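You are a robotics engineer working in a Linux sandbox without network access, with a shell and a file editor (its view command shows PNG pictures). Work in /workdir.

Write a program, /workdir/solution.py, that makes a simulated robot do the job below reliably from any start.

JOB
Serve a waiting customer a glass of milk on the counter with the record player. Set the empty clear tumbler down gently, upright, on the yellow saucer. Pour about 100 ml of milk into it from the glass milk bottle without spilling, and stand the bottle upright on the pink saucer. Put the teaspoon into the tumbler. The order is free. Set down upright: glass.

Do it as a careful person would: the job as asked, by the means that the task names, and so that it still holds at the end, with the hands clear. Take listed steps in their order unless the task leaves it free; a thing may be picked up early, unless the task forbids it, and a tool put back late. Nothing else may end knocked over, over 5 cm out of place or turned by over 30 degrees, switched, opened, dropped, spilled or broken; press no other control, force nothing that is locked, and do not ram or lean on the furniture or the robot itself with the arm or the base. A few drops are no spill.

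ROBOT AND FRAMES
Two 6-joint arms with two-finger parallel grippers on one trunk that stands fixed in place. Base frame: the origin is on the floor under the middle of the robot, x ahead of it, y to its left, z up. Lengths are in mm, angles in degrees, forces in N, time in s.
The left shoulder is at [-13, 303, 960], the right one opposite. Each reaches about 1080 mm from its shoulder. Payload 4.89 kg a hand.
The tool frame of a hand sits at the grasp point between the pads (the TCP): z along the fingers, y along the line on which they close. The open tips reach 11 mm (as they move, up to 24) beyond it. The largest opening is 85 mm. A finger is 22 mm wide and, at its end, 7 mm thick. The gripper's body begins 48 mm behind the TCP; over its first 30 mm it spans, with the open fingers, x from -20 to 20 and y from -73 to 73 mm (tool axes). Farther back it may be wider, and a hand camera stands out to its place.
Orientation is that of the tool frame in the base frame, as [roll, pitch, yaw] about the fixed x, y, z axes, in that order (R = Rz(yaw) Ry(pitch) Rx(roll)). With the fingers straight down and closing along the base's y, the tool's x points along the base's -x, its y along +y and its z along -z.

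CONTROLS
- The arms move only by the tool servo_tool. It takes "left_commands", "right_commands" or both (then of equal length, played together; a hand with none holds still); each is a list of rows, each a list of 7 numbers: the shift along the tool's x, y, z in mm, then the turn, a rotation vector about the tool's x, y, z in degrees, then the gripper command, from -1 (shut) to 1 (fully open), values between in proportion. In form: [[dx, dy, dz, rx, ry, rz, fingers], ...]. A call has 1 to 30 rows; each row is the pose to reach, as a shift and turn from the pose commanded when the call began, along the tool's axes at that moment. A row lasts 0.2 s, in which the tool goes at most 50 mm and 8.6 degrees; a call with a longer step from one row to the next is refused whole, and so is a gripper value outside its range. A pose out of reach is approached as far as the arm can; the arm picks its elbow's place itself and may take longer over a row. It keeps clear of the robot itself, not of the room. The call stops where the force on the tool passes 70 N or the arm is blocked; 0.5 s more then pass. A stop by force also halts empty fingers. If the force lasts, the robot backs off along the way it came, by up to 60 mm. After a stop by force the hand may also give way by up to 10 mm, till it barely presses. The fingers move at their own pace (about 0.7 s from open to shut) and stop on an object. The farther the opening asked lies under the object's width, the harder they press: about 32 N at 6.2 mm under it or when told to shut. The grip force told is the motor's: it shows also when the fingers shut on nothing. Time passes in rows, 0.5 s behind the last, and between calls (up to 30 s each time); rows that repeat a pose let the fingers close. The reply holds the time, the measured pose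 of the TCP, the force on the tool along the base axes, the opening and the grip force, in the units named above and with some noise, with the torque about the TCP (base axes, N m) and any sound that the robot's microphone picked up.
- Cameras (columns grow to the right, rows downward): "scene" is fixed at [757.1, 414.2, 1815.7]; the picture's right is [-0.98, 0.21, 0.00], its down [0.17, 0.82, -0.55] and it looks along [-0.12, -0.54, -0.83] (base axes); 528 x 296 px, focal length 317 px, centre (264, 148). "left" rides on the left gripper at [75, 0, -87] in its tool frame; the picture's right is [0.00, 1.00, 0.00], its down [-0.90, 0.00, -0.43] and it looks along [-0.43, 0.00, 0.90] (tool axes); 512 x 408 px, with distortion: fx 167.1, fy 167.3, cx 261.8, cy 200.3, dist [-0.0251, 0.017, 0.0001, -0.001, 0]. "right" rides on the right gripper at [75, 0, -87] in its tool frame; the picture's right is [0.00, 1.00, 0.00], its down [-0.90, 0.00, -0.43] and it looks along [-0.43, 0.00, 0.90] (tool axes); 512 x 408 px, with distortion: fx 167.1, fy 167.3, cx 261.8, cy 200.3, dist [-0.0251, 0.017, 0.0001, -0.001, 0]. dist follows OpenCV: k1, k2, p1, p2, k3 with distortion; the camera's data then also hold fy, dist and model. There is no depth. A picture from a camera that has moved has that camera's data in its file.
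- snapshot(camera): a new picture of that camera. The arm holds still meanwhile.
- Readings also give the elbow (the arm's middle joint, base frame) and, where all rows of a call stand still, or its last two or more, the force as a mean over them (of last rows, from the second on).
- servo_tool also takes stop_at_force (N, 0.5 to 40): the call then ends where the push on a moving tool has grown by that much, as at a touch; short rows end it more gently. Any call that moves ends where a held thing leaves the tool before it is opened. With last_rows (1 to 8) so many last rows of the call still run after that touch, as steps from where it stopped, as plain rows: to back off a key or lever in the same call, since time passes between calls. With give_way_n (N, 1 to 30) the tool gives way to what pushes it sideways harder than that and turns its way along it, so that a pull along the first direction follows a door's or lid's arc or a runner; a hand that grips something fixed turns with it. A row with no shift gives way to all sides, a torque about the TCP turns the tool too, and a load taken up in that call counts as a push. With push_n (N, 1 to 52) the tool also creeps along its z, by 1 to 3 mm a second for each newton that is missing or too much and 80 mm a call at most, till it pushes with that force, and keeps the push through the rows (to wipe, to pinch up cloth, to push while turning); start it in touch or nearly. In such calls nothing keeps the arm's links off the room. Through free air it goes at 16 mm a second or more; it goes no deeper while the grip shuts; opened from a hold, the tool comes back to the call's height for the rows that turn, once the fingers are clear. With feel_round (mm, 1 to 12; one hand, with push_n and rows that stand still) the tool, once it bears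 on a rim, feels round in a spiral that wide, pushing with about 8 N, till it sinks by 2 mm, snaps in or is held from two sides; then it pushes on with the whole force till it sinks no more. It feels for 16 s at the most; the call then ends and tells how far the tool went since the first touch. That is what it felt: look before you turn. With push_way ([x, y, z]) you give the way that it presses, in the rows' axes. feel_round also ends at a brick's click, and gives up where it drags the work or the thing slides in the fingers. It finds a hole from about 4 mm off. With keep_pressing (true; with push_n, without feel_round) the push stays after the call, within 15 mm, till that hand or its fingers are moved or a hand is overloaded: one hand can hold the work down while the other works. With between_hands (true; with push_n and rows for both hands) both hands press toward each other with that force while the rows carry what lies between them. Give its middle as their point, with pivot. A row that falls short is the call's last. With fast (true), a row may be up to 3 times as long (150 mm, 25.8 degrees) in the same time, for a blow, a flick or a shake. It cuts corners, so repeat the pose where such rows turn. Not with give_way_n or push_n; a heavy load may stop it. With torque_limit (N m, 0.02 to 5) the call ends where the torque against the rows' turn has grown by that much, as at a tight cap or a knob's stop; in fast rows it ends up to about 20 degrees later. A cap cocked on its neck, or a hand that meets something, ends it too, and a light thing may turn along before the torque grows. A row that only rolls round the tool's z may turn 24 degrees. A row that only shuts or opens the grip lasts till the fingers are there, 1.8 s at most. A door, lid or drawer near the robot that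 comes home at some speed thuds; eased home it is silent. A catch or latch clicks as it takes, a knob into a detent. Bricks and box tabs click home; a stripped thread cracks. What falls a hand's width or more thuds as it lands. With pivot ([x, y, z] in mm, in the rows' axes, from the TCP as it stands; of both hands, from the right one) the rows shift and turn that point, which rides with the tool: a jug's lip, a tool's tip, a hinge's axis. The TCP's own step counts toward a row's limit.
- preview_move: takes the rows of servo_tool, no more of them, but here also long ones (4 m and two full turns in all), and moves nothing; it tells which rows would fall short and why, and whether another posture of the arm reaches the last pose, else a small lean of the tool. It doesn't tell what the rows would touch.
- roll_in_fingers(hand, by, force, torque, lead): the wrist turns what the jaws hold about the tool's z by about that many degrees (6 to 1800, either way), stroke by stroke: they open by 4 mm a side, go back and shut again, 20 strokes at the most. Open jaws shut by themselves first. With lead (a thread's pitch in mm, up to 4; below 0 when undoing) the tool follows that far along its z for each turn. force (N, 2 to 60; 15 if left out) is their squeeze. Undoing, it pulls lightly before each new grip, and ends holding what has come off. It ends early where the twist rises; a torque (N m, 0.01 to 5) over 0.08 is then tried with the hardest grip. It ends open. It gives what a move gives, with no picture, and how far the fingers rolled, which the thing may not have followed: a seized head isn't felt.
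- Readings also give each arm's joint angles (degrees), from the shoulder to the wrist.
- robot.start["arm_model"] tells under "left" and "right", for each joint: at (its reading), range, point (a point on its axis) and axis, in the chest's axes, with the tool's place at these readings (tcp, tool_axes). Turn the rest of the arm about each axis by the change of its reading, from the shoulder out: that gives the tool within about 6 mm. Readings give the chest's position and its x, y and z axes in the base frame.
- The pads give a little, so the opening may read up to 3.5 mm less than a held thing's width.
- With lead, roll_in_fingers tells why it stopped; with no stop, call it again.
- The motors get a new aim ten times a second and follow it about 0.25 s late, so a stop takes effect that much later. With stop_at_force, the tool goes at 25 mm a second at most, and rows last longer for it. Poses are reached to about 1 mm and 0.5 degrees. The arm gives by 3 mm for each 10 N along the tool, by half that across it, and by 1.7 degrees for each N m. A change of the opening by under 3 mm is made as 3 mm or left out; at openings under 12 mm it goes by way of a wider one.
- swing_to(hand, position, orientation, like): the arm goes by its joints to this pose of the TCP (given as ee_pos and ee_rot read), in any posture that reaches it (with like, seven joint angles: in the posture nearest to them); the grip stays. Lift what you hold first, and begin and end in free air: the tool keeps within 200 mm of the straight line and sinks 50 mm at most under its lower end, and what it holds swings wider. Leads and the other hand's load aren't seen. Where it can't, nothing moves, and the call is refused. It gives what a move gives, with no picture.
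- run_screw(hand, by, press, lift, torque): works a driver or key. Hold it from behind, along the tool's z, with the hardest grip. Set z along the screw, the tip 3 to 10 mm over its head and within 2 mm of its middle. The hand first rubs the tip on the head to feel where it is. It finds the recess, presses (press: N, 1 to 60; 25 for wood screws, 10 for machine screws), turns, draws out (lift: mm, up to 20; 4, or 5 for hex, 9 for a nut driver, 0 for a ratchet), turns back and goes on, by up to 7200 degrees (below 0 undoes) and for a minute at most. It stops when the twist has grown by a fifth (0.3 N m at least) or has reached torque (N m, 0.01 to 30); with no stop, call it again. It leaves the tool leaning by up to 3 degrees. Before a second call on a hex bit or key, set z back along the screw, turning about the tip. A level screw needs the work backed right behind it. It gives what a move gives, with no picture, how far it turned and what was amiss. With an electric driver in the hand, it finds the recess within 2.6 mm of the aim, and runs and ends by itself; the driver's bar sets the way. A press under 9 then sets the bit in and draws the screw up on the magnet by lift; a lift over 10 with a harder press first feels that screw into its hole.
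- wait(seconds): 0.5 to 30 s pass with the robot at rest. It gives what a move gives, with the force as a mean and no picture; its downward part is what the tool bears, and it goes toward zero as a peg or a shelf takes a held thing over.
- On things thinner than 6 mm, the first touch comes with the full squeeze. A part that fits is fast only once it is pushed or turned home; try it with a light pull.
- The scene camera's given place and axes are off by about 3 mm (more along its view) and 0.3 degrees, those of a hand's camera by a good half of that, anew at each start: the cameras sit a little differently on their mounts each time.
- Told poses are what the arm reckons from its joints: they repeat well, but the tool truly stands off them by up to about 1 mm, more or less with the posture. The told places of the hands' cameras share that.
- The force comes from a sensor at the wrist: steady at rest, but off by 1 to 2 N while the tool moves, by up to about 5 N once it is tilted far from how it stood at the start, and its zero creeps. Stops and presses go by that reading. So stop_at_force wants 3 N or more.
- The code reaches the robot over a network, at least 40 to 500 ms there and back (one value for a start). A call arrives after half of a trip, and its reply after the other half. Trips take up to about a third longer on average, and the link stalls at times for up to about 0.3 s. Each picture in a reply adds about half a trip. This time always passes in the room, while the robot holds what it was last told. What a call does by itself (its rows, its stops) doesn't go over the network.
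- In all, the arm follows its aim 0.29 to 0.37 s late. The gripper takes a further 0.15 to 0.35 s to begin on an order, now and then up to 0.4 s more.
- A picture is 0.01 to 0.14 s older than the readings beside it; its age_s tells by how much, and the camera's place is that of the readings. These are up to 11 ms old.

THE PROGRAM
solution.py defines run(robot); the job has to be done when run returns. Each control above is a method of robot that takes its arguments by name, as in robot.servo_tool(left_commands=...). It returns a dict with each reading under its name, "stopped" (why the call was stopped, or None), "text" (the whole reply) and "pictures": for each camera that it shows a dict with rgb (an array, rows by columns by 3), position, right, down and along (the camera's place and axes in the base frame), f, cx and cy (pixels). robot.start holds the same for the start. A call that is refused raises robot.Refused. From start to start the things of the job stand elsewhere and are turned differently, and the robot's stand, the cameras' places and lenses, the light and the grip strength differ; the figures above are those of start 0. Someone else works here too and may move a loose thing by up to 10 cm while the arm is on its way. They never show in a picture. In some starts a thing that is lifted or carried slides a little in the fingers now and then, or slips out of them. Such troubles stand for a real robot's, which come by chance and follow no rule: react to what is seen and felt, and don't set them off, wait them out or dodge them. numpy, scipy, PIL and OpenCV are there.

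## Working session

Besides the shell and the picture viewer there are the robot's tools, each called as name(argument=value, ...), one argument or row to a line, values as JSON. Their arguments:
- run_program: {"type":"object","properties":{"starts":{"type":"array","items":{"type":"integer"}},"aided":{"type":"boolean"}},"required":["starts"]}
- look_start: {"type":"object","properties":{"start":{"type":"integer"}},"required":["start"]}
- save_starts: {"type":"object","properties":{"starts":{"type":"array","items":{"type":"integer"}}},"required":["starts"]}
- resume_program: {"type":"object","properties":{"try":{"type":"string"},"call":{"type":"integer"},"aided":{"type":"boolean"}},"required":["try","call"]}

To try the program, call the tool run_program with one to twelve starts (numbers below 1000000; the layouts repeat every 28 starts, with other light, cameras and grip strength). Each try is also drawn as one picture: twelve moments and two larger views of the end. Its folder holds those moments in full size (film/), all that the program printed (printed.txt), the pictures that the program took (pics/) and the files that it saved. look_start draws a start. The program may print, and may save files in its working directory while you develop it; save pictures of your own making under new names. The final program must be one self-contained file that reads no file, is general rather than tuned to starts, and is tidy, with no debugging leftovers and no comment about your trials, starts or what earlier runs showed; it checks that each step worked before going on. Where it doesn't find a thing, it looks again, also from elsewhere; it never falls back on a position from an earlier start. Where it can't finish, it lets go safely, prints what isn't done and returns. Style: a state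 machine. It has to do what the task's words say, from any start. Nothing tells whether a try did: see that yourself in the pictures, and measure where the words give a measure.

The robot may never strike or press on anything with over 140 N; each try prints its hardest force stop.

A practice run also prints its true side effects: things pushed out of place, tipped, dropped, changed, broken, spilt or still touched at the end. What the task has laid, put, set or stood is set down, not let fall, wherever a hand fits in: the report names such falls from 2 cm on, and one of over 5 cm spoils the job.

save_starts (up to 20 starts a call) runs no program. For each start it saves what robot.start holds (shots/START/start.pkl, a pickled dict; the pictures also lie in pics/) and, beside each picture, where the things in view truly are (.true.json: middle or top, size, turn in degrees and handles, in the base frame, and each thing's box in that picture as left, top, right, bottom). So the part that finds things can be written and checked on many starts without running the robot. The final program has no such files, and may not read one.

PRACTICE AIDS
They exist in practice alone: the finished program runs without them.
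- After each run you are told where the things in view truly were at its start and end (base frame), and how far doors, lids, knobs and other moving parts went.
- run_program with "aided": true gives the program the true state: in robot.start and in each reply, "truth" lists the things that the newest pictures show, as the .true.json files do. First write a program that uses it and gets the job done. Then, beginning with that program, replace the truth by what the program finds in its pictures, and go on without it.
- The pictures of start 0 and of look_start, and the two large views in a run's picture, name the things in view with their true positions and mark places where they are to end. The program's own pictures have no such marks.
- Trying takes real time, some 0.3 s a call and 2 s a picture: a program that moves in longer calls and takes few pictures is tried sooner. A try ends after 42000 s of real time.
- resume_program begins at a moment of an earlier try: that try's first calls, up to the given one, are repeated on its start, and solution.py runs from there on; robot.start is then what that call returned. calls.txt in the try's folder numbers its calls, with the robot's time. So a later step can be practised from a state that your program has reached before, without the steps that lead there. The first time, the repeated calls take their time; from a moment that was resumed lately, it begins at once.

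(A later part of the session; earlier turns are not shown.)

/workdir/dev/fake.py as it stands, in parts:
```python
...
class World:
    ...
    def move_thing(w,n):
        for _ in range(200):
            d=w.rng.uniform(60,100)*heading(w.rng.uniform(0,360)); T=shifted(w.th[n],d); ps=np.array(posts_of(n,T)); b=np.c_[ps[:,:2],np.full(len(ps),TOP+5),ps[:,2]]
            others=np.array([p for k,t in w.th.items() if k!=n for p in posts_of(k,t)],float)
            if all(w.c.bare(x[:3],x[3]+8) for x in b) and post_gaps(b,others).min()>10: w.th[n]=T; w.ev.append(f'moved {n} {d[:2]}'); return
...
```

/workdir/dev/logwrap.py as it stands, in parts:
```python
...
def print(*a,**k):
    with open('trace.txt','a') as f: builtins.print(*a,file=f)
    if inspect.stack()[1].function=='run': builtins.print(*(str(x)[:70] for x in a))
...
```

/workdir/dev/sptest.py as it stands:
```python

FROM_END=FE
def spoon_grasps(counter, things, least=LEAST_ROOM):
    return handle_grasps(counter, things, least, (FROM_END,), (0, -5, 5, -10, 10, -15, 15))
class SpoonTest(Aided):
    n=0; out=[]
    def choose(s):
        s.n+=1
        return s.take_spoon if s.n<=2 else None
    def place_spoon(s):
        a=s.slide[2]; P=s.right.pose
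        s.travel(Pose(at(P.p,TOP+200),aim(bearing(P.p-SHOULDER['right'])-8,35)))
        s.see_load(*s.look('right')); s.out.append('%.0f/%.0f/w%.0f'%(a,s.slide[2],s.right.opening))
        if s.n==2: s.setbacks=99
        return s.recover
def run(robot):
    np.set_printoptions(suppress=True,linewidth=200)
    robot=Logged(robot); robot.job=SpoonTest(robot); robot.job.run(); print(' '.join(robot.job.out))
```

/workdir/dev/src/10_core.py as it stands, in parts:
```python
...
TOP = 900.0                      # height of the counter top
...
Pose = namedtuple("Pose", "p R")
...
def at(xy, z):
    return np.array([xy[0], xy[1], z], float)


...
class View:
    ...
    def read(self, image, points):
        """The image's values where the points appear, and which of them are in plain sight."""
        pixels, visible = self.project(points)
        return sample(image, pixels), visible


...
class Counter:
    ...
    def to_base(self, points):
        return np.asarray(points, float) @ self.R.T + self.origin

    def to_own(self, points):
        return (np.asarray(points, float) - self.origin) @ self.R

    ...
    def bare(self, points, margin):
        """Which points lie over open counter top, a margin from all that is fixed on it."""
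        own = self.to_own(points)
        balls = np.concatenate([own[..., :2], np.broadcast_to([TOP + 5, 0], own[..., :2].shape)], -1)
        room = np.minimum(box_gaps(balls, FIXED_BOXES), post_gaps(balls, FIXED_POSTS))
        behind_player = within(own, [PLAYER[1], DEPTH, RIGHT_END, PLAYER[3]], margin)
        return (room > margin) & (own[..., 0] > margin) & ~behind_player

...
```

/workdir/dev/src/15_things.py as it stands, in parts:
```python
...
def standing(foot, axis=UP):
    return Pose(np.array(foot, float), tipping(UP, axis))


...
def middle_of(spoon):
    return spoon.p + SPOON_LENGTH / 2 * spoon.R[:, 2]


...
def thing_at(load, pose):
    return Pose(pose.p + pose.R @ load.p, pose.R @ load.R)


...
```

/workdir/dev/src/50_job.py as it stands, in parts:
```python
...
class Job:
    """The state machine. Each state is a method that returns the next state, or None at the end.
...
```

```bash
cd /workdir/dev; cat fake.py; cat t_shift3.py | head -40; cat common.py | head -40
```

```text
# kinematic stand-in for the robot: tests planner and state machine without pictures
import sys,time,glob,pickle,traceback,warnings; warnings.simplefilter("ignore")
from common import truth
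for f in sorted(glob.glob('/workdir/dev/src/*.py')): exec(compile(open(f).read(),f,'exec'))
np.set_printoptions(precision=1,suppress=True,linewidth=200)
OFF={2:(50,0),3:(0,-50),4:(50,0),6:(0,50),11:(0,50),12:(50,-50),16:(0,-50),19:(50,0),21:(0,-50),22:(0,-50),23:(0,50),24:(0,-50),26:(50,-50),27:(50,0)}
def true_counter(s):
    s%=28
    if s==20: o=turn(UP,-45)@[560,370,0]; return Counter(o[0],o[1],-45)
    a=OFF.get(s,(0,0)); return Counter(560+a[0],70+a[1],0)
def true_things(s):
    th=truth(s%28); c=true_counter(s); g=lambda n:[t for t in th if t['name']==n]
    sa=sorted(g('saucer'),key=lambda t:c.to_own(t['centre'])[1]); sp=g('teaspoon')[0]; S=lambda t:standing(at(t['centre'],TOP))
    return {'glass':S(g('glass')[0]),'bottle':S(g('milk bottle')[0]),'yellow saucer':S(sa[0]),'pink saucer':S(sa[-1]),'spoon':lying(sp['centre'],sp['yaw']+180)}
class World:
    Refused=KeyError
    def __init__(w,s,seed):
        w.rng=np.random.default_rng(seed*100+s); w.c=true_counter(s); w.th=true_things(s); st=pickle.load(open(f'/workdir/shots/{s%28}/start.pkl','rb'))
        w.P={h:Pose(np.array(st[h+'_ee_pos'],float),Rotation.from_euler('xyz',st[h+'_ee_rot'],degrees=True).as_matrix()) for h in('left','right')}
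        w.post=1; w.open=85.; w.load=None; w.t=0; w.bottle=w.rng.uniform(250,330); w.milk=0; w.ev=[]; w.spoon_in=False; w.pics=0; w.worst=(99,'')
        w.mover=w.rng.choice(list(w.th)) if seed and w.rng.random()<.6 else None; w.slides=(w.rng.random()<.5)*2 if seed else 0
        w.start=w.reply(None); w.start['pictures']={k:None for k in('left','right','scene')}
    def reply(w,stop):
        r={'stopped':stop,'clock':w.t,'text':''}
        for h,P in w.P.items():
            r[h+'_ee_pos']=P.p; r[h+'_ee_rot']=Rotation.from_matrix(P.R).as_euler('xyz',degrees=True); r[h+'_grip_width']=w.open if h=='right' else 85; r[h+'_joint angles']=[0,0,0,0,0,90*(w.post if h=='right' else 1),solve_arm('right',*P,w.post)[0][5]]
        return r
    def move_thing(w,n):
        for _ in range(200):
            d=w.rng.uniform(60,100)*heading(w.rng.uniform(0,360)); T=shifted(w.th[n],d); ps=np.array(posts_of(n,T)); b=np.c_[ps[:,:2],np.full(len(ps),TOP+5),ps[:,2]]
            others=np.array([p for k,t in w.th.items() if k!=n for p in posts_of(k,t)],float)
            if all(w.c.bare(x[:3],x[3]+8) for x in b) and post_gaps(b,others).min()>10: w.th[n]=T; w.ev.append(f'moved {n} {d[:2]}'); return
    def servo_tool(w,left_commands=None,right_commands=None,stop_at_force=None):
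        h='left' if left_commands else 'right'; rows=np.array(left_commands or right_commands); O=w.P[h]; assert len(rows)<=30; w.t+=.7
        for row in rows:
            N=Pose(O.p+O.R@row[:3],O.R@Rotation.from_rotvec(row[3:6],degrees=True).as_matrix()); P=w.P[h]; w.t+=.2
            assert np.linalg.norm(N.p-P.p)<=50 and Rotation.from_matrix(P.R.T@N.R).magnitude()<=np.radians(8.6)
            if h=='left': w.P[h]=N; continue
            st=[f.name for f in traceback.extract_stack()[-6:-2]]
            if not solve_arm('right',*N,w.post)[1]: w.ev.append(f'UNREACHABLE {st}')
            if stop_at_force and N.p[2]<P.p[2]:
                if w.load and w.load.name!='spoon':
                    f=thing_at(w.load,N).p
                    if f[2]<resting(w.load.name,f[None,:2],w.th)[0][0,2]: return w.reply('touch')
                elif N.R[2,2]<-.99 and N.p[2]<TOP+23.5: return w.reply('touch')
            w.P[h]=N; want=(row[6]+1)*42.5
            if w.load and want>w.open+3:
                T=thing_at(w.load,N); n=w.load.name; w.load=None
                if n=='spoon' and apart(T.p,w.th['glass'].p)<25: w.spoon_in=True
                elif n=='spoon': w.th[n]=lying(middle_of(T),bearing(T.R[:,2]))
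                elif lies(T): pl=np.r_[(T.p+45.25*T.R[:,2])[:2],bearing(T.R[:,2])]; w.th[n]=Pose(fallen(pl[None])[0][0],aim(pl[2],-3.2)); w.ev.append(f'laid {w.c.to_own(at(pl,0))[:2]} {pl[2]:.0f}')
                else: f,a=resting(n,T.p[None,:2],w.th); w.th[n]=standing(f[0],a[0])
            if not w.load:
                if want==0 and w.open>0:
                    for n in('glass','bottle','spoon'):
                        if n in w.th:
                            L=holding(n,w.th[n],N); s=-L.p@L.R[:,2]
                            if np.linalg.norm(L.p+s*L.R[:,2])<22 and 0<s<180: w.load=centred(L); del w.th[n]; want=9 if n=='spoon' else 2*float(radius_of(n,s))-1
                            if w.load and n=='spoon' and w.load.name==n and SWIVEL: p,R=slid(w.load,np.array([[0,0,SWIVEL]])); w.load=Load(n,p[0],R[0])
                w.open=want
            if TOPPLE and not w.toppled and w.load and w.load.name=='glass' and 'carry_over' in [f.name for f in traceback.extract_stack()]:
                w.toppled=True; c0=thing_at(w.load,N).p; w.load=None; w.open=0
                while True:
                    pl=np.r_[c0[:2]+w.rng.normal(size=2)*80,w.rng.uniform(0,360)]; T=Pose(fallen(pl[None])[0][0],aim(pl[2],-3.2)); ps=np.array(posts_of('glass',T)); b=np.c_[ps[:,:2],np.full(2,TOP+5),ps[:,2]]
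                    others=np.array([p for k,t in w.th.items() for p in posts_of(k,t)],float)
                    if all(w.c.bare(x[:3],36) for x in b) and post_gaps(b,others).min()>-8: break
                w.th['glass']=T; w.ev.append(f'toppled {w.c.to_own(at(pl,0))[:2]} {pl[2]:.0f}'); return w.reply('left the tool')
            if w.mover in w.th and np.linalg.norm(w.th[w.mover].p+45*UP-N.p)<170: w.move_thing(w.mover); w.mover=None
            if w.load and w.slides and w.load.name!='spoon' and not stop_at_force and w.rng.random()<.012 and thing_at(w.load,N).R[2,2]>.5:
                w.slides-=1; m=np.array([[min(w.rng.uniform(5,25 if w.load.name=='glass' else 45),max(0,thing_at(w.load,N).p[2]-TOP-15)),0,w.rng.normal()*3]]); p,R=slid(w.load,m); w.load=Load(w.load.name,p[0],R[0]); w.ev.append(f'slide {w.load.name} {m[0]} in {st[-3:]}')
            if w.load and w.load.name=='bottle':
                T=thing_at(w.load,N); k=kept_at(max(5,np.degrees(np.arccos(min(1,T.R[2,2])))))
                if k<w.bottle: w.milk+=w.bottle-k; w.bottle=k
            if not stop_at_force and not {'put_down','take','place_spoon','draw_along'}&set(st[-3:]) and 'tip' not in st:
                r=Space(w.c,w.th,'right',w.post,w.open,w.load).room([N])[0]; w.worst=min(w.worst,(round(r,1),str(st[-3:])))
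        return w.reply(None)
    def swing_to(w,hand,position,like,orientation):
        w.P[hand]=Pose(np.array(position),Rotation.from_euler('xyz',orientation,degrees=True).as_matrix()); w.post=1 if like[5]>0 else -1; w.t+=4; return w.reply(None)
    def wait(w,seconds): w.t+=seconds; return w.reply(None)
W=None
import os; TOPPLE=os.environ.get('TOPPLE'); World.toppled=False; SWIVEL=float(os.environ.get('SWIVEL',0))
def _round(name,views,counter,things,near=None,milk=0): return shifted(W.th[name],W.rng.normal(size=3)*[1,1,0]) if name in W.th and not lies(W.th[name]) else None
find_fallen_glass=lambda v,c,b=None:W.th['glass'] if 'glass' in W.th and lies(W.th['glass']) else None
def _slide(load,view,pose):
    r=least_squares(lambda m:np.r_[slid(load,m[None])[0][0]-W.load.p,50*(slid(load,m[None])[1][0][:,2]-W.load.R[:,2])],[0,0,0.]); return r.x+W.rng.normal(size=3)*.7
from scipy.optimize import least_squares
find_round=_round; find_spoon=lambda v,c,near=None:W.th.get('spoon'); find_slide=_slide; handle_shows=lambda v,g,share=1:W.spoon_in
milk_in=lambda n,v,t:((W.bottle+W.rng.normal()*15)*(W.rng.random()<.8) if n=='bottle' else W.milk*(W.milk>15)) or None
milk_edge=lambda n,v,f,a,lv:.3*np.exp(-((ml_up_to('glass',lv)-W.milk+EBB_ML)/8)**2)
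find_counter=lambda v:W.c; refine_counter=lambda v,c,a,b:c; camera_shift=lambda v,p:np.zeros(3)
Job.view=lambda s,c,p:None
def _look(s,*c): W.pics+=len(c); return [None]*len(c)
Job.look=_look
def one(s,seed):
    global W,print
    W=World(s,seed); j=Job(W); out=[]; t=time.time(); print=lambda *a:out.append(' '.join(map(str,a)))
    tip=j.tip; j.tip=lambda pour,*a:(out.append('pour %d/%d hid %.2f'%(pour.yaw,pour.side,j.space().hidden(j.right.pose,j.things['glass']))),tip(pour,*a))
    take=j.take; j.take=lambda n,p:(out.append(p.__name__[:-7]),take(n,p))
    fa=j.find_again; j.find_again=lambda n,v,**k:(out.append('sp hid %.2f'%j.space().hidden(j.right.pose,j.things['glass'])) if j.load and j.load.name=='spoon' and j.space().hidden(j.right.pose,j.things['glass'])>.1 else 0,fa(n,v,**k))[1]
    try: j.run()
    except Exception: out.append(traceback.format_exc())
    del print
    ok=not j.not_done() and W.spoon_in
    print(s,seed,'OK ' if ok else 'FAIL','t%d p%d cpu%d'%(W.t,W.pics,time.time()-t),'ml %.0f'%W.milk,W.worst if W.worst[0]<3 else W.worst[0],'|',' / '.join(o for o in out if not o.startswith('Served')),'|',*W.ev[:4],flush=True)
    return j
if __name__=='__main__':
    for seed in eval(sys.argv[1]):
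        for s in eval(sys.argv[2]): one(s,seed)
exec(open('t_shift2.py').read().replace("if __name__=='__main__':\n    for s,m","if 0:\n    for s,m"))
res=C(); tm=[]
for s,m,yaw in cases():
    c,t=scene(s,m,yaw); t0=time.time(); g=spoon_pinches(c,t); t1=time.time(); k='no pinch'
    if g:
        o={k:v for k,v in t.items() if k!='spoon'}; P=g[0].pose; sp=Space(c,t,'right',1,28)
        k='no goal' if not draw_free(Space(c,o,'right',1,8,centred(holding('spoon',t['spoon'],P))),shifted(P,4*UP),spoon_grasps) else 'ok' if sp.route(turning_point(sp,P),backed(P,80)) else 'no route'
    res[k]+=1; tm.append((t1-t0,time.time()-t1))
    if k!='ok': print(s,k,c.to_own(at(m,0))[:2],'yaw %.0f'%(yaw-c.yaw),'dys %.0f'%apart(m,t['glass'].p),flush=True)
print(res,np.max(tm,0))
import pickle, json, numpy as np, cv2
def load(s): return pickle.load(open(f'/workdir/shots/{s}/start.pkl','rb'))
def truth(s):
    th={}
    for c in ['scene','left','right']:
        for t in json.load(open(f'/workdir/shots/{s}/pics/000_{c}.true.json'))['things']:
            th.setdefault((t['name'],tuple(t['centre'])),t)
    return list(th.values())
def proj(p,P):
    d=np.asarray(P,float)-p['position']
    z=d@p['along']; x=d@p['right']/z; y=d@p['down']/z
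    if 'dist' in p:
        k1,k2,p1,p2,k3=p['dist']; r=x*x+y*y; g=1+k1*r+k2*r*r+k3*r**3
        x,y=x*g+2*p1*x*y+p2*(r+2*x*x), y*g+p1*(r+2*y*y)+2*p2*x*y
    return np.stack([p['cx']+p['f']*x,p['cy']+p.get('fy',p['f'])*y],-1),z
def ray(p,u,v):
    x=(u-p['cx'])/p['f']; y=(v-p['cy'])/p.get('fy',p['f'])
    if 'dist' in p:
        x,y=cv2.undistortPoints(np.array([[[x,y]]],float),np.eye(3),np.array(p['dist'],float))[0,0]
    return np.array(p['along'])+x*np.array(p['right'])+y*np.array(p['down'])
def onz(p,u,v,z):
    r=ray(p,u,v); return p['position']+r*(z-p['position'][2])/r[2]
```

```bash
cd /workdir/dev; export OMP_NUM_THREADS=1 OPENBLAS_NUM_THREADS=1; cat > t_path.py <<'E'
exec(open('fake.py').read().replace("if __name__=='__main__':","if 0:"))
from collections import Counter as C
def go(s,seed=0):
    global W,print
    W=World(s,seed); W.mover=None; W.slides=0
    W.th['glass']=standing(at(W.th['yellow saucer'].p,TOP+5)); W.th['bottle']=standing(at(W.th['pink saucer'].p,TOP+7)); W.milk=100
    if seed: W.move_thing('spoon')
    j=Job(W); j.milk=100; path=[]
    st=W.servo_tool
    def servo(**k):
        O=W.P['right']
        if W.load and 'right_commands' in k:
            for row in np.array(k['right_commands']):
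                N=Pose(O.p+O.R@row[:3],O.R@Rotation.from_rotvec(row[3:6],degrees=True).as_matrix()); path.append(W.c.to_own(middle_of(thing_at(W.load,N))))
        return st(**k)
    W.servo_tool=servo; out=[]; print=lambda *a:out.append(a); j.run(); del print
    p=np.array(path); high=p[:,2]>TOP+50; bare=W.c.bare(W.c.to_base(p),30)
    print(s,seed,'start',p[0,:2],'rows',len(p),'high',high.sum(),'edge<60',(high&(p[:,0]<60)).sum(),'edge<100',(high&(p[:,0]<100)).sum(),'notbare',(high&~bare).sum(),'minx %.0f'%p[high,0].min(),'maxz %.0f'%(p[:,2].max()-TOP),'glass',W.c.to_own(W.th['glass'].p)[:2],out[:-1])
if __name__=='__main__':
  for seed in eval(sys.argv[1]):
    for s in eval(sys.argv[2]): go(s,seed)
E
python t_path.py "[0]" "range(0,14)" > o0.txt & python t_path.py "[0]" "range(14,28)" > o1.txt; wait; cat o0.txt o1.txt
```

```text
0 0 start [  49.9 -351.4] rows 81 high 75 edge<60 10 edge<100 64 notbare 0 minx 49 maxz 207 glass [  72. -115.] []
1 0 start [ 108.3 -258.3] rows 94 high 89 edge<60 0 edge<100 6 notbare 0 minx 96 maxz 207 glass [ 197. -139.] []
2 0 start [  57.9 -344.4] rows 86 high 80 edge<60 7 edge<100 39 notbare 0 minx 52 maxz 207 glass [  83. -159.] []
3 0 start [ 187.  -312.5] rows 83 high 78 edge<60 5 edge<100 18 notbare 0 minx 57 maxz 207 glass [  84. -103.] []
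4 0 start [  33.9 -493.8] rows 90 high 84 edge<60 11 edge<100 48 notbare 0 minx 43 maxz 207 glass [  84. -213.] []
5 0 start [  51.9 -393.5] rows 103 high 98 edge<60 6 edge<100 8 notbare 0 minx 46 maxz 207 glass [ 163. -237.] []
6 0 start [ 139.1 -262.9] rows 77 high 71 edge<60 0 edge<100 0 notbare 0 minx 101 maxz 207 glass [ 120. -120.] []
7 0 start [  73.1 -184.9] rows 79 high 74 edge<60 0 edge<100 13 notbare 0 minx 72 maxz 207 glass [ 242. -156.] []
8 0 start [  75.  -316.5] rows 77 high 72 edge<60 0 edge<100 3 notbare 0 minx 77 maxz 207 glass [ 226. -186.] []
9 0 start [  66.9 -415.4] rows 87 high 82 edge<60 0 edge<100 15 notbare 4 minx 61 maxz 207 glass [ 104. -238.] []
10 0 start [  61.  -348.7] rows 88 high 83 edge<60 3 edge<100 27 notbare 0 minx 55 maxz 207 glass [ 116. -142.] []
11 0 start [  93.  -259.8] rows 81 high 76 edge<60 0 edge<100 14 notbare 0 minx 73 maxz 207 glass [  88. -106.] []
12 0 start [  57.9 -370.4] rows 86 high 80 edge<60 0 edge<100 9 notbare 0 minx 70 maxz 207 glass [ 196. -148.] []
13 0 start [  19.3 -188.2] rows 81 high 75 edge<60 5 edge<100 27 notbare 1 minx 29 maxz 207 glass [ 173. -150.] []
14 0 start [ 118.9 -336.4] rows 74 high 68 edge<60 5 edge<100 42 notbare 0 minx 60 maxz 207 glass [  80. -119.] []
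15 0 start [ 124.  -296.7] rows 79 high 74 edge<60 5 edge<100 46 notbare 0 minx 54 maxz 207 glass [ 73. -83.] []
16 0 start [  34.  -266.5] rows 79 high 74 edge<60 3 edge<100 16 notbare 0 minx 37 maxz 207 glass [ 158. -168.] []
17 0 start [  52.9 -506.8] rows 84 high 78 edge<60 1 edge<100 33 notbare 0 minx 56 maxz 207 glass [ 110. -165.] []
18 0 start [ 273.  -301.6] rows 88 high 83 edge<60 0 edge<100 0 notbare 0 minx 159 maxz 207 glass [ 194. -161.] []
19 0 start [ 124.  -294.5] rows 84 high 78 edge<60 0 edge<100 10 notbare 0 minx 70 maxz 207 glass [  99. -118.] []
20 0 start [  50.6 -221.2] rows 83 high 78 edge<60 1 edge<100 18 notbare 0 minx 56 maxz 207 glass [ 212.2 -149.4] []
21 0 start [  56.1 -208.9] rows 85 high 80 edge<60 4 edge<100 21 notbare 0 minx 57 maxz 207 glass [ 276. -165.] []
22 0 start [  51.9 -425.2] rows 87 high 81 edge<60 5 edge<100 27 notbare 0 minx 56 maxz 207 glass [ 215. -302.] []
23 0 start [  57.1 -359.8] rows 87 high 82 edge<60 16 edge<100 63 notbare 0 minx 35 maxz 207 glass [  53. -148.] []
24 0 start [  70.9 -390.3] rows 84 high 79 edge<60 7 edge<100 56 notbare 0 minx 51 maxz 207 glass [  80. -112.] []
25 0 start [  53.  -335.7] rows 84 high 78 edge<60 0 edge<100 14 notbare 0 minx 66 maxz 207 glass [ 135. -102.] []
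26 0 start [  52.9 -346.3] rows 70 high 65 edge<60 1 edge<100 19 notbare 0 minx 56 maxz 207 glass [  95. -133.] []
27 0 start [  27.  -364.6] rows 82 high 77 edge<60 12 edge<100 40 notbare 1 minx 29 maxz 207 glass [120. -71.] []
```

```bash
cd /workdir; grep -H "STOP\|isn't in the hand" runs/*/trace.txt | grep -i spoon | sed 's/stopped in//; s/(right hand): the held thing left the tool; the commanded pose is now the measured one//' | cut -c1-190; echo; grep -H spoon runs/023*/printed.txt runs/018*/printed.txt | cut -c1-170 | uniq -c
```

```text
runs/015_start39/trace.txt:  STOP 205  row 12  ['travel', 'face_with_spoon', 'place_spoon', 'state']
runs/015_start42/trace.txt:  STOP 191  row 4  ['travel', 'rise_and_unwind', 'take', 'take_spoon']
runs/015_start42/trace.txt:  STOP 266  row 9  ['travel', 'rise_and_unwind', 'take', 'take_spoon']
runs/024_start16/trace.txt:take_spoon: the spoon isn't in the hand
runs/024_start39/trace.txt:take_spoon: the spoon isn't in the hand
runs/024_start42/trace.txt:  STOP 69  row 5  ['take', 'take_spoon', 'state']
runs/024_start68/trace.txt:  STOP 82  row 18  ['rise_and_unwind', 'take', 'take_spoon', 'state']
runs/024_start78/trace.txt:  STOP 29  row 4  ['travel', 'rise_and_unwind', 'take', 'take_spoon']

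      1 runs/023_start68/printed.txt:take_spoon: a move was stopped: stopped in row 5 (right hand): the held thing left the tool; the commanded pose is now the measured one
      1 runs/023_start68/printed.txt:place_spoon: a move was stopped: stopped in row 6 (right hand): the held thing left the tool; the commanded pose is now the measured one
      1 runs/023_start71/printed.txt:take_spoon: the spoon isn't in the hand
      1 runs/023_start73/printed.txt:take_spoon: a move was stopped: stopped in row 5 (right hand): the held thing left the tool; the commanded pose is now the measured one
      1 runs/023_start73/printed.txt:take_spoon: a move was stopped: stopped in row 11 (right hand): the held thing left the tool; the commanded pose is now the measured one
     10 runs/023_start73/printed.txt:shift_spoon: there is no room to grasp the spoon
      1 runs/023_start73/printed.txt:Not done: the teaspoon isn't in the tumbler
      1 runs/023_start78/printed.txt:place_spoon: a move was stopped: stopped in row 8 (right hand): the held thing left the tool; the commanded pose is now the measured one
      1 runs/018_start56/printed.txt:take_spoon: the spoon isn't in the hand
      1 runs/018_start57/printed.txt:Not done: the tumbler isn't on the yellow saucer; only 0 ml of milk are poured; the teaspoon isn't in the tumbler
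      1 runs/018_start58/printed.txt:take_spoon: the spoon isn't in the hand
      1 runs/018_start61/printed.txt:place_spoon: a move was stopped: stopped in row 1 (right hand): the held thing left the tool; the commanded pose is now the measured one
      1 runs/018_start64/printed.txt:take_spoon: the spoon isn't in the hand
```

```bash
cd /workdir/dev; cat src/*.py logwrap.py aid.py > ../solution.py; sed 's/=FE$/=45/' sptest.py >> ../solution.py; python -c "import ast;ast.parse(open('../solution.py').read())"
```

```text
(no output)
```

run_program(
  starts=[68,73,78,42,16,39,61,57],
  aided=true,
)

```text
start 68: the program ran to its end; ended at 144 s after 63 calls; force stops 0; side effects: none; picture: runs/025_start68/film.png
truly, at the start (base frame, mm): glass middle [777.0, -278.0, 945.0], turned 68.0 degrees; saucer middle [806.0, -128.0, 907.0], turned -91.0 degrees; milk bottle middle [1020.0, -202.0, 987.0], turned -57.0 degrees; saucer middle [668.0, -76.0, 907.0], turned -90.0 degrees; teaspoon middle [670.0, -350.0, 907.0], turned -73.0 degrees; record player power switch middle [773.0, -415.0, 975.0], turned to -0.0 degrees (shut 0.0, open 50.0)
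truly, at the end (base frame, mm): glass middle [777.0, -278.0, 945.0], turned 68.0 degrees; saucer middle [806.0, -128.0, 907.0], turned -91.0 degrees; milk bottle middle [1020.0, -202.0, 987.0], turned -57.0 degrees; saucer middle [668.0, -76.0, 907.0], turned -90.0 degrees; teaspoon middle [692.0, -276.0, 907.0], turned -76.0 degrees; record player power switch middle [773.0, -415.0, 975.0], turned to -0.0 degrees (shut 0.0, open 50.0); wine tap middle [935.0, 20.0, 1242.0], turned to 0.0 degrees (shut 0.0, open 55.0); record platter middle [930.0, -560.0, 970.0], turned to -0.0 degrees (shut 0.0, open 360.0)
truly, parts that move: record player power switch turns from 0 (shut) to 50 (open) degrees: -0 at the start, -0 to -0 on the way, -0 at the end; record platter turns from 0 (shut) to 360 (open) degrees: -0 at the start, -0 to -0 on the way, -0 at the end; record speed dial turns from 0 (shut) to 90 (open) degrees: 0 at the start, 0 to 0 on the way, 0 at the end; wine tap turns from 0 (shut) to 55 (open) degrees: 0 at the start, 0 to 0 on the way, 0 at the end; ribbon print button slides from 0 (shut) to 3 (open) mm: -0 at the start, -0 to -0 on the way, -0 at the end; wrapping fifth column first drawer slides from 0 (shut) to 408 (open) mm: 0 at the start, 0 to 0 on the way, 0 at the end; tone arm turns from 0 (shut) to 41 (open) degrees: 0 at the start, 0 to 0 on the way, 0 at the end
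take_spoon: the spoon isn't in the hand
Not done: the tumbler isn't on the yellow saucer; only 0 ml of milk ar
0/2/w8

start 73: the program ran to its end; ended at 152 s after 67 calls; force stops 0; side effects: none; picture: runs/025_start73/film.png
truly, at the start (base frame, mm): glass middle [836.0, -192.0, 945.0], turned 14.0 degrees; saucer middle [670.0, -95.0, 907.0], turned 89.0 degrees; milk bottle middle [991.0, -20.0, 987.0], turned -24.0 degrees; saucer middle [653.0, 109.0, 907.0], turned -33.0 degrees; teaspoon middle [615.0, -437.0, 907.0], turned 118.0 degrees; record player power switch middle [723.0, -365.0, 975.0], turned to -0.0 degrees (shut 0.0, open 50.0); wine tap middle [885.0, 70.0, 1242.0], turned to 0.0 degrees (shut 0.0, open 55.0)
truly, at the end (base frame, mm): glass middle [836.0, -192.0, 945.0], turned 14.0 degrees; saucer middle [670.0, -95.0, 907.0], turned 89.0 degrees; milk bottle middle [991.0, -20.0, 987.0], turned -24.0 degrees; saucer middle [653.0, 109.0, 907.0], turned -33.0 degrees; teaspoon middle [616.0, -436.0, 907.0], turned 118.0 degrees; record player power switch middle [723.0, -365.0, 975.0], turned to -0.0 degrees (shut 0.0, open 50.0); silk scarf middle [578.0, -764.0, 1204.0], its own corners [[504.0, -786.0, 1122.0], [644.0, -785.0, 1120.0], [652.0, -747.0, 1057.0], [512.0, -748.0, 1055.0]], 15% lying open; record speed dial middle [688.0, -660.0, 936.0], turned to 0.0 degrees (shut 0.0, open 90.0); record platter middle [880.0, -510.0, 970.0], turned to -0.0 degrees (shut 0.0, open 360.0); record player middle [875.0, -550.0, 942.0], turned -90.0 degrees; tone arm middle [896.0, -712.0, 1001.0], turned to 0.0 degrees (shut 0.0, open 41.0)
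truly, parts that move: record player power switch turns from 0 (shut) to 50 (open) degrees: -0 at the start, -0 to -0 on the way, -0 at the end; wine tap turns from 0 (shut) to 55 (open) degrees: 0 at the start, 0 to 0 on the way, 0 at the end; record platter turns from 0 (shut) to 360 (open) degrees: -0 at the start, -0 to -0 on the way, -0 at the end; record speed dial turns from 0 (shut) to 90 (open) degrees: 0 at the start, 0 to 0 on the way, 0 at the end; ribbon print button slides from 0 (shut) to 3 (open) mm: -0 at the start, -0 to -0 on the way, -0 at the end; tone arm turns from 0 (shut) to 41 (open) degrees: 0 at the start, 0 to 0 on the way, 0 at the end; wrapping fifth column first drawer slides from 0 (shut) to 408 (open) mm: 0 at the start, 0 to 0 on the way, 0 at the end; tone arm lift slides from 0 (shut) to 6 (open) mm: 0 at the start, 0 to 0 on the way, 0 at the end
Not done: the tumbler isn't on the yellow saucer; only 0 ml of milk ar
4/3/w8 1/2/w8

start 78: the program ran to its end; ended at 163 s after 71 calls; force stops 0; side effects: none; picture: runs/025_start78/film.png
truly, at the start (base frame, mm): glass middle [930.0, -270.0, 945.0], turned 180.0 degrees; saucer middle [775.0, -282.0, 907.0], turned 167.0 degrees; milk bottle middle [721.0, -109.0, 987.0], turned -86.0 degrees; saucer middle [655.0, 74.0, 907.0], turned -26.0 degrees; teaspoon middle [614.0, -405.0, 907.0], turned -66.0 degrees; record player power switch middle [723.0, -415.0, 975.0], turned to -0.0 degrees (shut 0.0, open 50.0)
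truly, at the end (base frame, mm): glass middle [930.0, -270.0, 945.0], turned 180.0 degrees; saucer middle [775.0, -282.0, 907.0], turned 167.0 degrees; milk bottle middle [721.0, -109.0, 987.0], turned -86.0 degrees; saucer middle [655.0, 74.0, 907.0], turned -26.0 degrees; teaspoon middle [611.0, -395.0, 907.0], turned -63.0 degrees; record player power switch middle [723.0, -415.0, 975.0], turned to -0.0 degrees (shut 0.0, open 50.0); record platter middle [880.0, -560.0, 970.0], turned to -0.0 degrees (shut 0.0, open 360.0); record speed dial middle [688.0, -710.0, 936.0], turned to 0.0 degrees (shut 0.0, open 90.0); record player middle [875.0, -600.0, 942.0], turned -90.0 degrees; silk scarf middle [578.0, -814.0, 1204.0], its own corners [[504.0, -836.0, 1122.0], [644.0, -835.0, 1120.0], [652.0, -797.0, 1057.0], [512.0, -798.0, 1055.0]], 15% lying open
truly, parts that move: record player power switch turns from 0 (shut) to 50 (open) degrees: -0 at the start, -0 to -0 on the way, -0 at the end; record platter turns from 0 (shut) to 360 (open) degrees: -0 at the start, -0 to -0 on the way, -0 at the end; record speed dial turns from 0 (shut) to 90 (open) degrees: 0 at the start, 0 to 0 on the way, 0 at the end; wine tap turns from 0 (shut) to 55 (open) degrees: 0 at the start, 0 to 0 on the way, 0 at the end; ribbon print button slides from 0 (shut) to 3 (open) mm: -0 at the start, -0 to -0 on the way, -0 at the end; wrapping fifth column first drawer slides from 0 (shut) to 408 (open) mm: 0 at the start, 0 to 0 on the way, 0 at the end; tone arm turns from 0 (shut) to 41 (open) degrees: 0 at the start, 0 to 0 on the way, 0 at the end
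Not done: the tumbler isn't on the yellow saucer; only 0 ml of milk ar
0/-4/w8 2/-0/w8

start 42: the program ran to its end; ended at 83 s after 48 calls; force stops 0; side effects: none; picture: runs/025_start42/film.png
truly, at the start (base frame, mm): glass middle [935.0, -111.0, 945.0], turned 88.0 degrees; saucer middle [640.0, -49.0, 907.0], turned -29.0 degrees; milk bottle middle [828.0, -79.0, 987.0], turned 171.0 degrees; saucer middle [630.0, 145.0, 907.0], turned 26.0 degrees; teaspoon middle [681.0, -266.0, 907.0], turned 168.0 degrees
truly, at the end (base frame, mm): glass middle [935.0, -111.0, 945.0], turned 88.0 degrees; saucer middle [640.0, -49.0, 907.0], turned -29.0 degrees; milk bottle middle [828.0, -79.0, 987.0], turned 171.0 degrees; saucer middle [630.0, 145.0, 907.0], turned 26.0 degrees; teaspoon middle [724.0, -318.0, 907.0], turned 170.0 degrees; wine tap middle [885.0, 70.0, 1242.0], turned to 0.0 degrees (shut 0.0, open 55.0)
truly, parts that move: record player power switch turns from 0 (shut) to 50 (open) degrees: -0 at the start, -0 to -0 on the way, -0 at the end; record platter turns from 0 (shut) to 360 (open) degrees: -0 at the start, -0 to -0 on the way, -0 at the end; record speed dial turns from 0 (shut) to 90 (open) degrees: 0 at the start, 0 to 0 on the way, 0 at the end; wine tap turns from 0 (shut) to 55 (open) degrees: 0 at the start, 0 to 0 on the way, 0 at the end; ribbon print button slides from 0 (shut) to 3 (open) mm: -0 at the start, -0 to -0 on the way, -0 at the end; wrapping fifth column first drawer slides from 0 (shut) to 408 (open) mm: 0 at the start, 0 to 0 on the way, 0 at the end; tone arm turns from 0 (shut) to 41 (open) degrees: 0 at the start, 0 to 0 on the way, 0 at the end
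take_spoon: the spoon isn't in the hand
take_spoon: there is no room to grasp the spoon
Not done: the tumbler isn't on the yellow saucer; only 0 ml of milk ar

start 16: the program ran to its end; ended at 160 s after 69 calls; force stops 0; side effects: none; picture: runs/025_start16/film.png
truly, at the start (base frame, mm): glass middle [938.0, -303.0, 945.0], turned -85.0 degrees; saucer middle [718.0, -148.0, 907.0], turned -91.0 degrees; milk bottle middle [1049.0, -312.0, 987.0], turned -168.0 degrees; saucer middle [637.0, 83.0, 907.0], turned 127.0 degrees; teaspoon middle [596.0, -246.0, 907.0], turned 111.0 degrees; record player power switch middle [723.0, -415.0, 975.0], turned to -0.0 degrees (shut 0.0, open 50.0)
truly, at the end (base frame, mm): glass middle [938.0, -303.0, 945.0], turned -85.0 degrees; saucer middle [718.0, -148.0, 907.0], turned -91.0 degrees; milk bottle middle [1049.0, -312.0, 987.0], turned -168.0 degrees; saucer middle [637.0, 83.0, 907.0], turned 127.0 degrees; teaspoon middle [596.0, -247.0, 907.0], turned 111.0 degrees; wine tap middle [885.0, 20.0, 1242.0], turned to 0.0 degrees (shut 0.0, open 55.0); record platter middle [880.0, -560.0, 970.0], turned to -0.0 degrees (shut 0.0, open 360.0)
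truly, parts that move: record player power switch turns from 0 (shut) to 50 (open) degrees: -0 at the start, -0 to -0 on the way, -0 at the end; record platter turns from 0 (shut) to 360 (open) degrees: -0 at the start, -0 to -0 on the way, -0 at the end; record speed dial turns from 0 (shut) to 90 (open) degrees: 0 at the start, 0 to 0 on the way, 0 at the end; wine tap turns from 0 (shut) to 55 (open) degrees: 0 at the start, 0 to 0 on the way, 0 at the end; ribbon print button slides from 0 (shut) to 3 (open) mm: -0 at the start, -0 to -0 on the way, -0 at the end; wrapping fifth column first drawer slides from 0 (shut) to 408 (open) mm: 0 at the start, 0 to 0 on the way, 0 at the end; tone arm turns from 0 (shut) to 41 (open) degrees: 0 at the start, 0 to 0 on the way, 0 at the end
Not done: the tumbler isn't on the yellow saucer; only 0 ml of milk ar
1/1/w8 1/1/w8

start 39: the program ran to its end; ended at 167 s after 73 calls; force stops 0; side effects: none; picture: runs/025_start39/film.png
truly, at the start (base frame, mm): glass middle [998.0, -178.0, 945.0], turned 23.0 degrees; saucer middle [648.0, 14.0, 907.0], turned -100.0 degrees; milk bottle middle [847.0, -20.0, 987.0], turned -34.0 degrees; saucer middle [643.0, 216.0, 907.0], turned 141.0 degrees; teaspoon middle [655.0, -139.0, 907.0], turned 110.0 degrees; wine tap middle [885.0, 120.0, 1242.0], turned to 0.0 degrees (shut 0.0, open 55.0)
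truly, at the end (base frame, mm): glass middle [998.0, -178.0, 945.0], turned 23.0 degrees; saucer middle [648.0, 14.0, 907.0], turned -100.0 degrees; milk bottle middle [847.0, -20.0, 987.0], turned -34.0 degrees; saucer middle [643.0, 216.0, 907.0], turned 141.0 degrees; teaspoon middle [655.0, -139.0, 907.0], turned 107.0 degrees; record player power switch middle [723.0, -315.0, 975.0], turned to -0.0 degrees (shut 0.0, open 50.0); wine tap middle [885.0, 120.0, 1242.0], turned to 0.0 degrees (shut 0.0, open 55.0); record platter middle [880.0, -460.0, 970.0], turned to -0.0 degrees (shut 0.0, open 360.0)
truly, parts that move: wine tap turns from 0 (shut) to 55 (open) degrees: 0 at the start, 0 to 0 on the way, 0 at the end; record player power switch turns from 0 (shut) to 50 (open) degrees: -0 at the start, -0 to -0 on the way, -0 at the end; record platter turns from 0 (shut) to 360 (open) degrees: -0 at the start, -0 to -0 on the way, -0 at the end; record speed dial turns from 0 (shut) to 90 (open) degrees: 0 at the start, 0 to 0 on the way, 0 at the end; ribbon print button slides from 0 (shut) to 3 (open) mm: -0 at the start, -0 to -0 on the way, -0 at the end; wrapping fifth column first drawer slides from 0 (shut) to 408 (open) mm: 0 at the start, 0 to 0 on the way, 0 at the end; tone arm turns from 0 (shut) to 41 (open) degrees: 0 at the start, 0 to 0 on the way, 0 at the end
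Not done: the tumbler isn't on the yellow saucer; only 0 ml of milk ar
2/1/w8 2/3/w8

start 61: the program ran to its end; ended at 177 s after 73 calls; force stops 0; side effects: none; picture: runs/025_start61/film.png
truly, at the start (base frame, mm): glass middle [927.0, -257.0, 945.0], turned -113.0 degrees; saucer middle [723.0, -167.0, 907.0], turned 58.0 degrees; milk bottle middle [1066.0, -266.0, 987.0], turned 32.0 degrees; saucer middle [656.0, 120.0, 907.0], turned 25.0 degrees; teaspoon middle [614.0, -323.0, 907.0], turned -21.0 degrees; record player power switch middle [723.0, -365.0, 975.0], turned to -0.0 degrees (shut 0.0, open 50.0); wine tap middle [885.0, 70.0, 1242.0], turned to 0.0 degrees (shut 0.0, open 55.0)
truly, at the end (base frame, mm): glass middle [927.0, -257.0, 945.0], turned -113.0 degrees; saucer middle [723.0, -167.0, 907.0], turned 58.0 degrees; milk bottle middle [1066.0, -266.0, 987.0], turned 32.0 degrees; saucer middle [656.0, 120.0, 907.0], turned 25.0 degrees; teaspoon middle [614.0, -323.0, 907.0], turned -20.0 degrees; record platter middle [880.0, -510.0, 970.0], turned to -0.0 degrees (shut 0.0, open 360.0); record speed dial middle [688.0, -660.0, 936.0], turned to 0.0 degrees (shut 0.0, open 90.0); record player middle [875.0, -550.0, 942.0], turned -90.0 degrees
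truly, parts that move: record player power switch turns from 0 (shut) to 50 (open) degrees: -0 at the start, -0 to -0 on the way, -0 at the end; wine tap turns from 0 (shut) to 55 (open) degrees: 0 at the start, 0 to 0 on the way, 0 at the end; record platter turns from 0 (shut) to 360 (open) degrees: -0 at the start, -0 to -0 on the way, -0 at the end; record speed dial turns from 0 (shut) to 90 (open) degrees: 0 at the start, 0 to 0 on the way, 0 at the end; ribbon print button slides from 0 (shut) to 3 (open) mm: -0 at the start, -0 to -0 on the way, -0 at the end; wrapping fifth column first drawer slides from 0 (shut) to 408 (open) mm: 0 at the start, 0 to 0 on the way, 0 at the end; tone arm turns from 0 (shut) to 41 (open) degrees: 0 at the start, 0 to 0 on the way, 0 at the end
Not done: the tumbler isn't on the yellow saucer; only 0 ml of milk ar
4/1/w8 2/2/w8

start 57: the program ran to its end; ended at 148 s after 62 calls; force stops 0; side effects: none; picture: runs/025_start57/film.png
truly, at the start (base frame, mm): glass middle [969.0, -247.0, 945.0], turned 11.0 degrees; saucer middle [757.0, -69.0, 907.0], turned 24.0 degrees; milk bottle middle [1084.0, -249.0, 987.0], turned 19.0 degrees; saucer middle [660.0, 142.0, 907.0], turned 118.0 degrees; teaspoon middle [672.0, -195.0, 907.0], turned 8.0 degrees; record player power switch middle [723.0, -365.0, 975.0], turned to -0.0 degrees (shut 0.0, open 50.0); wine tap middle [885.0, 70.0, 1242.0], turned to 0.0 degrees (shut 0.0, open 55.0)
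truly, at the end (base frame, mm): glass middle [969.0, -247.0, 945.0], turned 11.0 degrees; saucer middle [757.0, -69.0, 907.0], turned 24.0 degrees; milk bottle middle [1084.0, -249.0, 987.0], turned 19.0 degrees; saucer middle [660.0, 142.0, 907.0], turned 118.0 degrees; teaspoon middle [673.0, -200.0, 907.0], turned -6.0 degrees; record player power switch middle [723.0, -365.0, 975.0], turned to -0.0 degrees (shut 0.0, open 50.0); wine tap middle [885.0, 70.0, 1242.0], turned to 0.0 degrees (shut 0.0, open 55.0); record platter middle [880.0, -510.0, 970.0], turned to -0.0 degrees (shut 0.0, open 360.0)
truly, parts that move: record player power switch turns from 0 (shut) to 50 (open) degrees: -0 at the start, -0 to -0 on the way, -0 at the end; wine tap turns from 0 (shut) to 55 (open) degrees: 0 at the start, 0 to 0 on the way, 0 at the end; record platter turns from 0 (shut) to 360 (open) degrees: -0 at the start, -0 to -0 on the way, -0 at the end; record speed dial turns from 0 (shut) to 90 (open) degrees: 0 at the start, 0 to 0 on the way, 0 at the end; ribbon print button slides from 0 (shut) to 3 (open) mm: -0 at the start, -0 to -0 on the way, -0 at the end; wrapping fifth column first drawer slides from 0 (shut) to 408 (open) mm: 0 at the start, 0 to 0 on the way, 0 at the end; tone arm turns from 0 (shut) to 41 (open) degrees: 0 at the start, 0 to 0 on the way, 0 at the end
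take_spoon: there is no free way
recover: there is no free way
Not done: the tumbler isn't on the yellow saucer; only 0 ml of milk ar
0/0/w8
```

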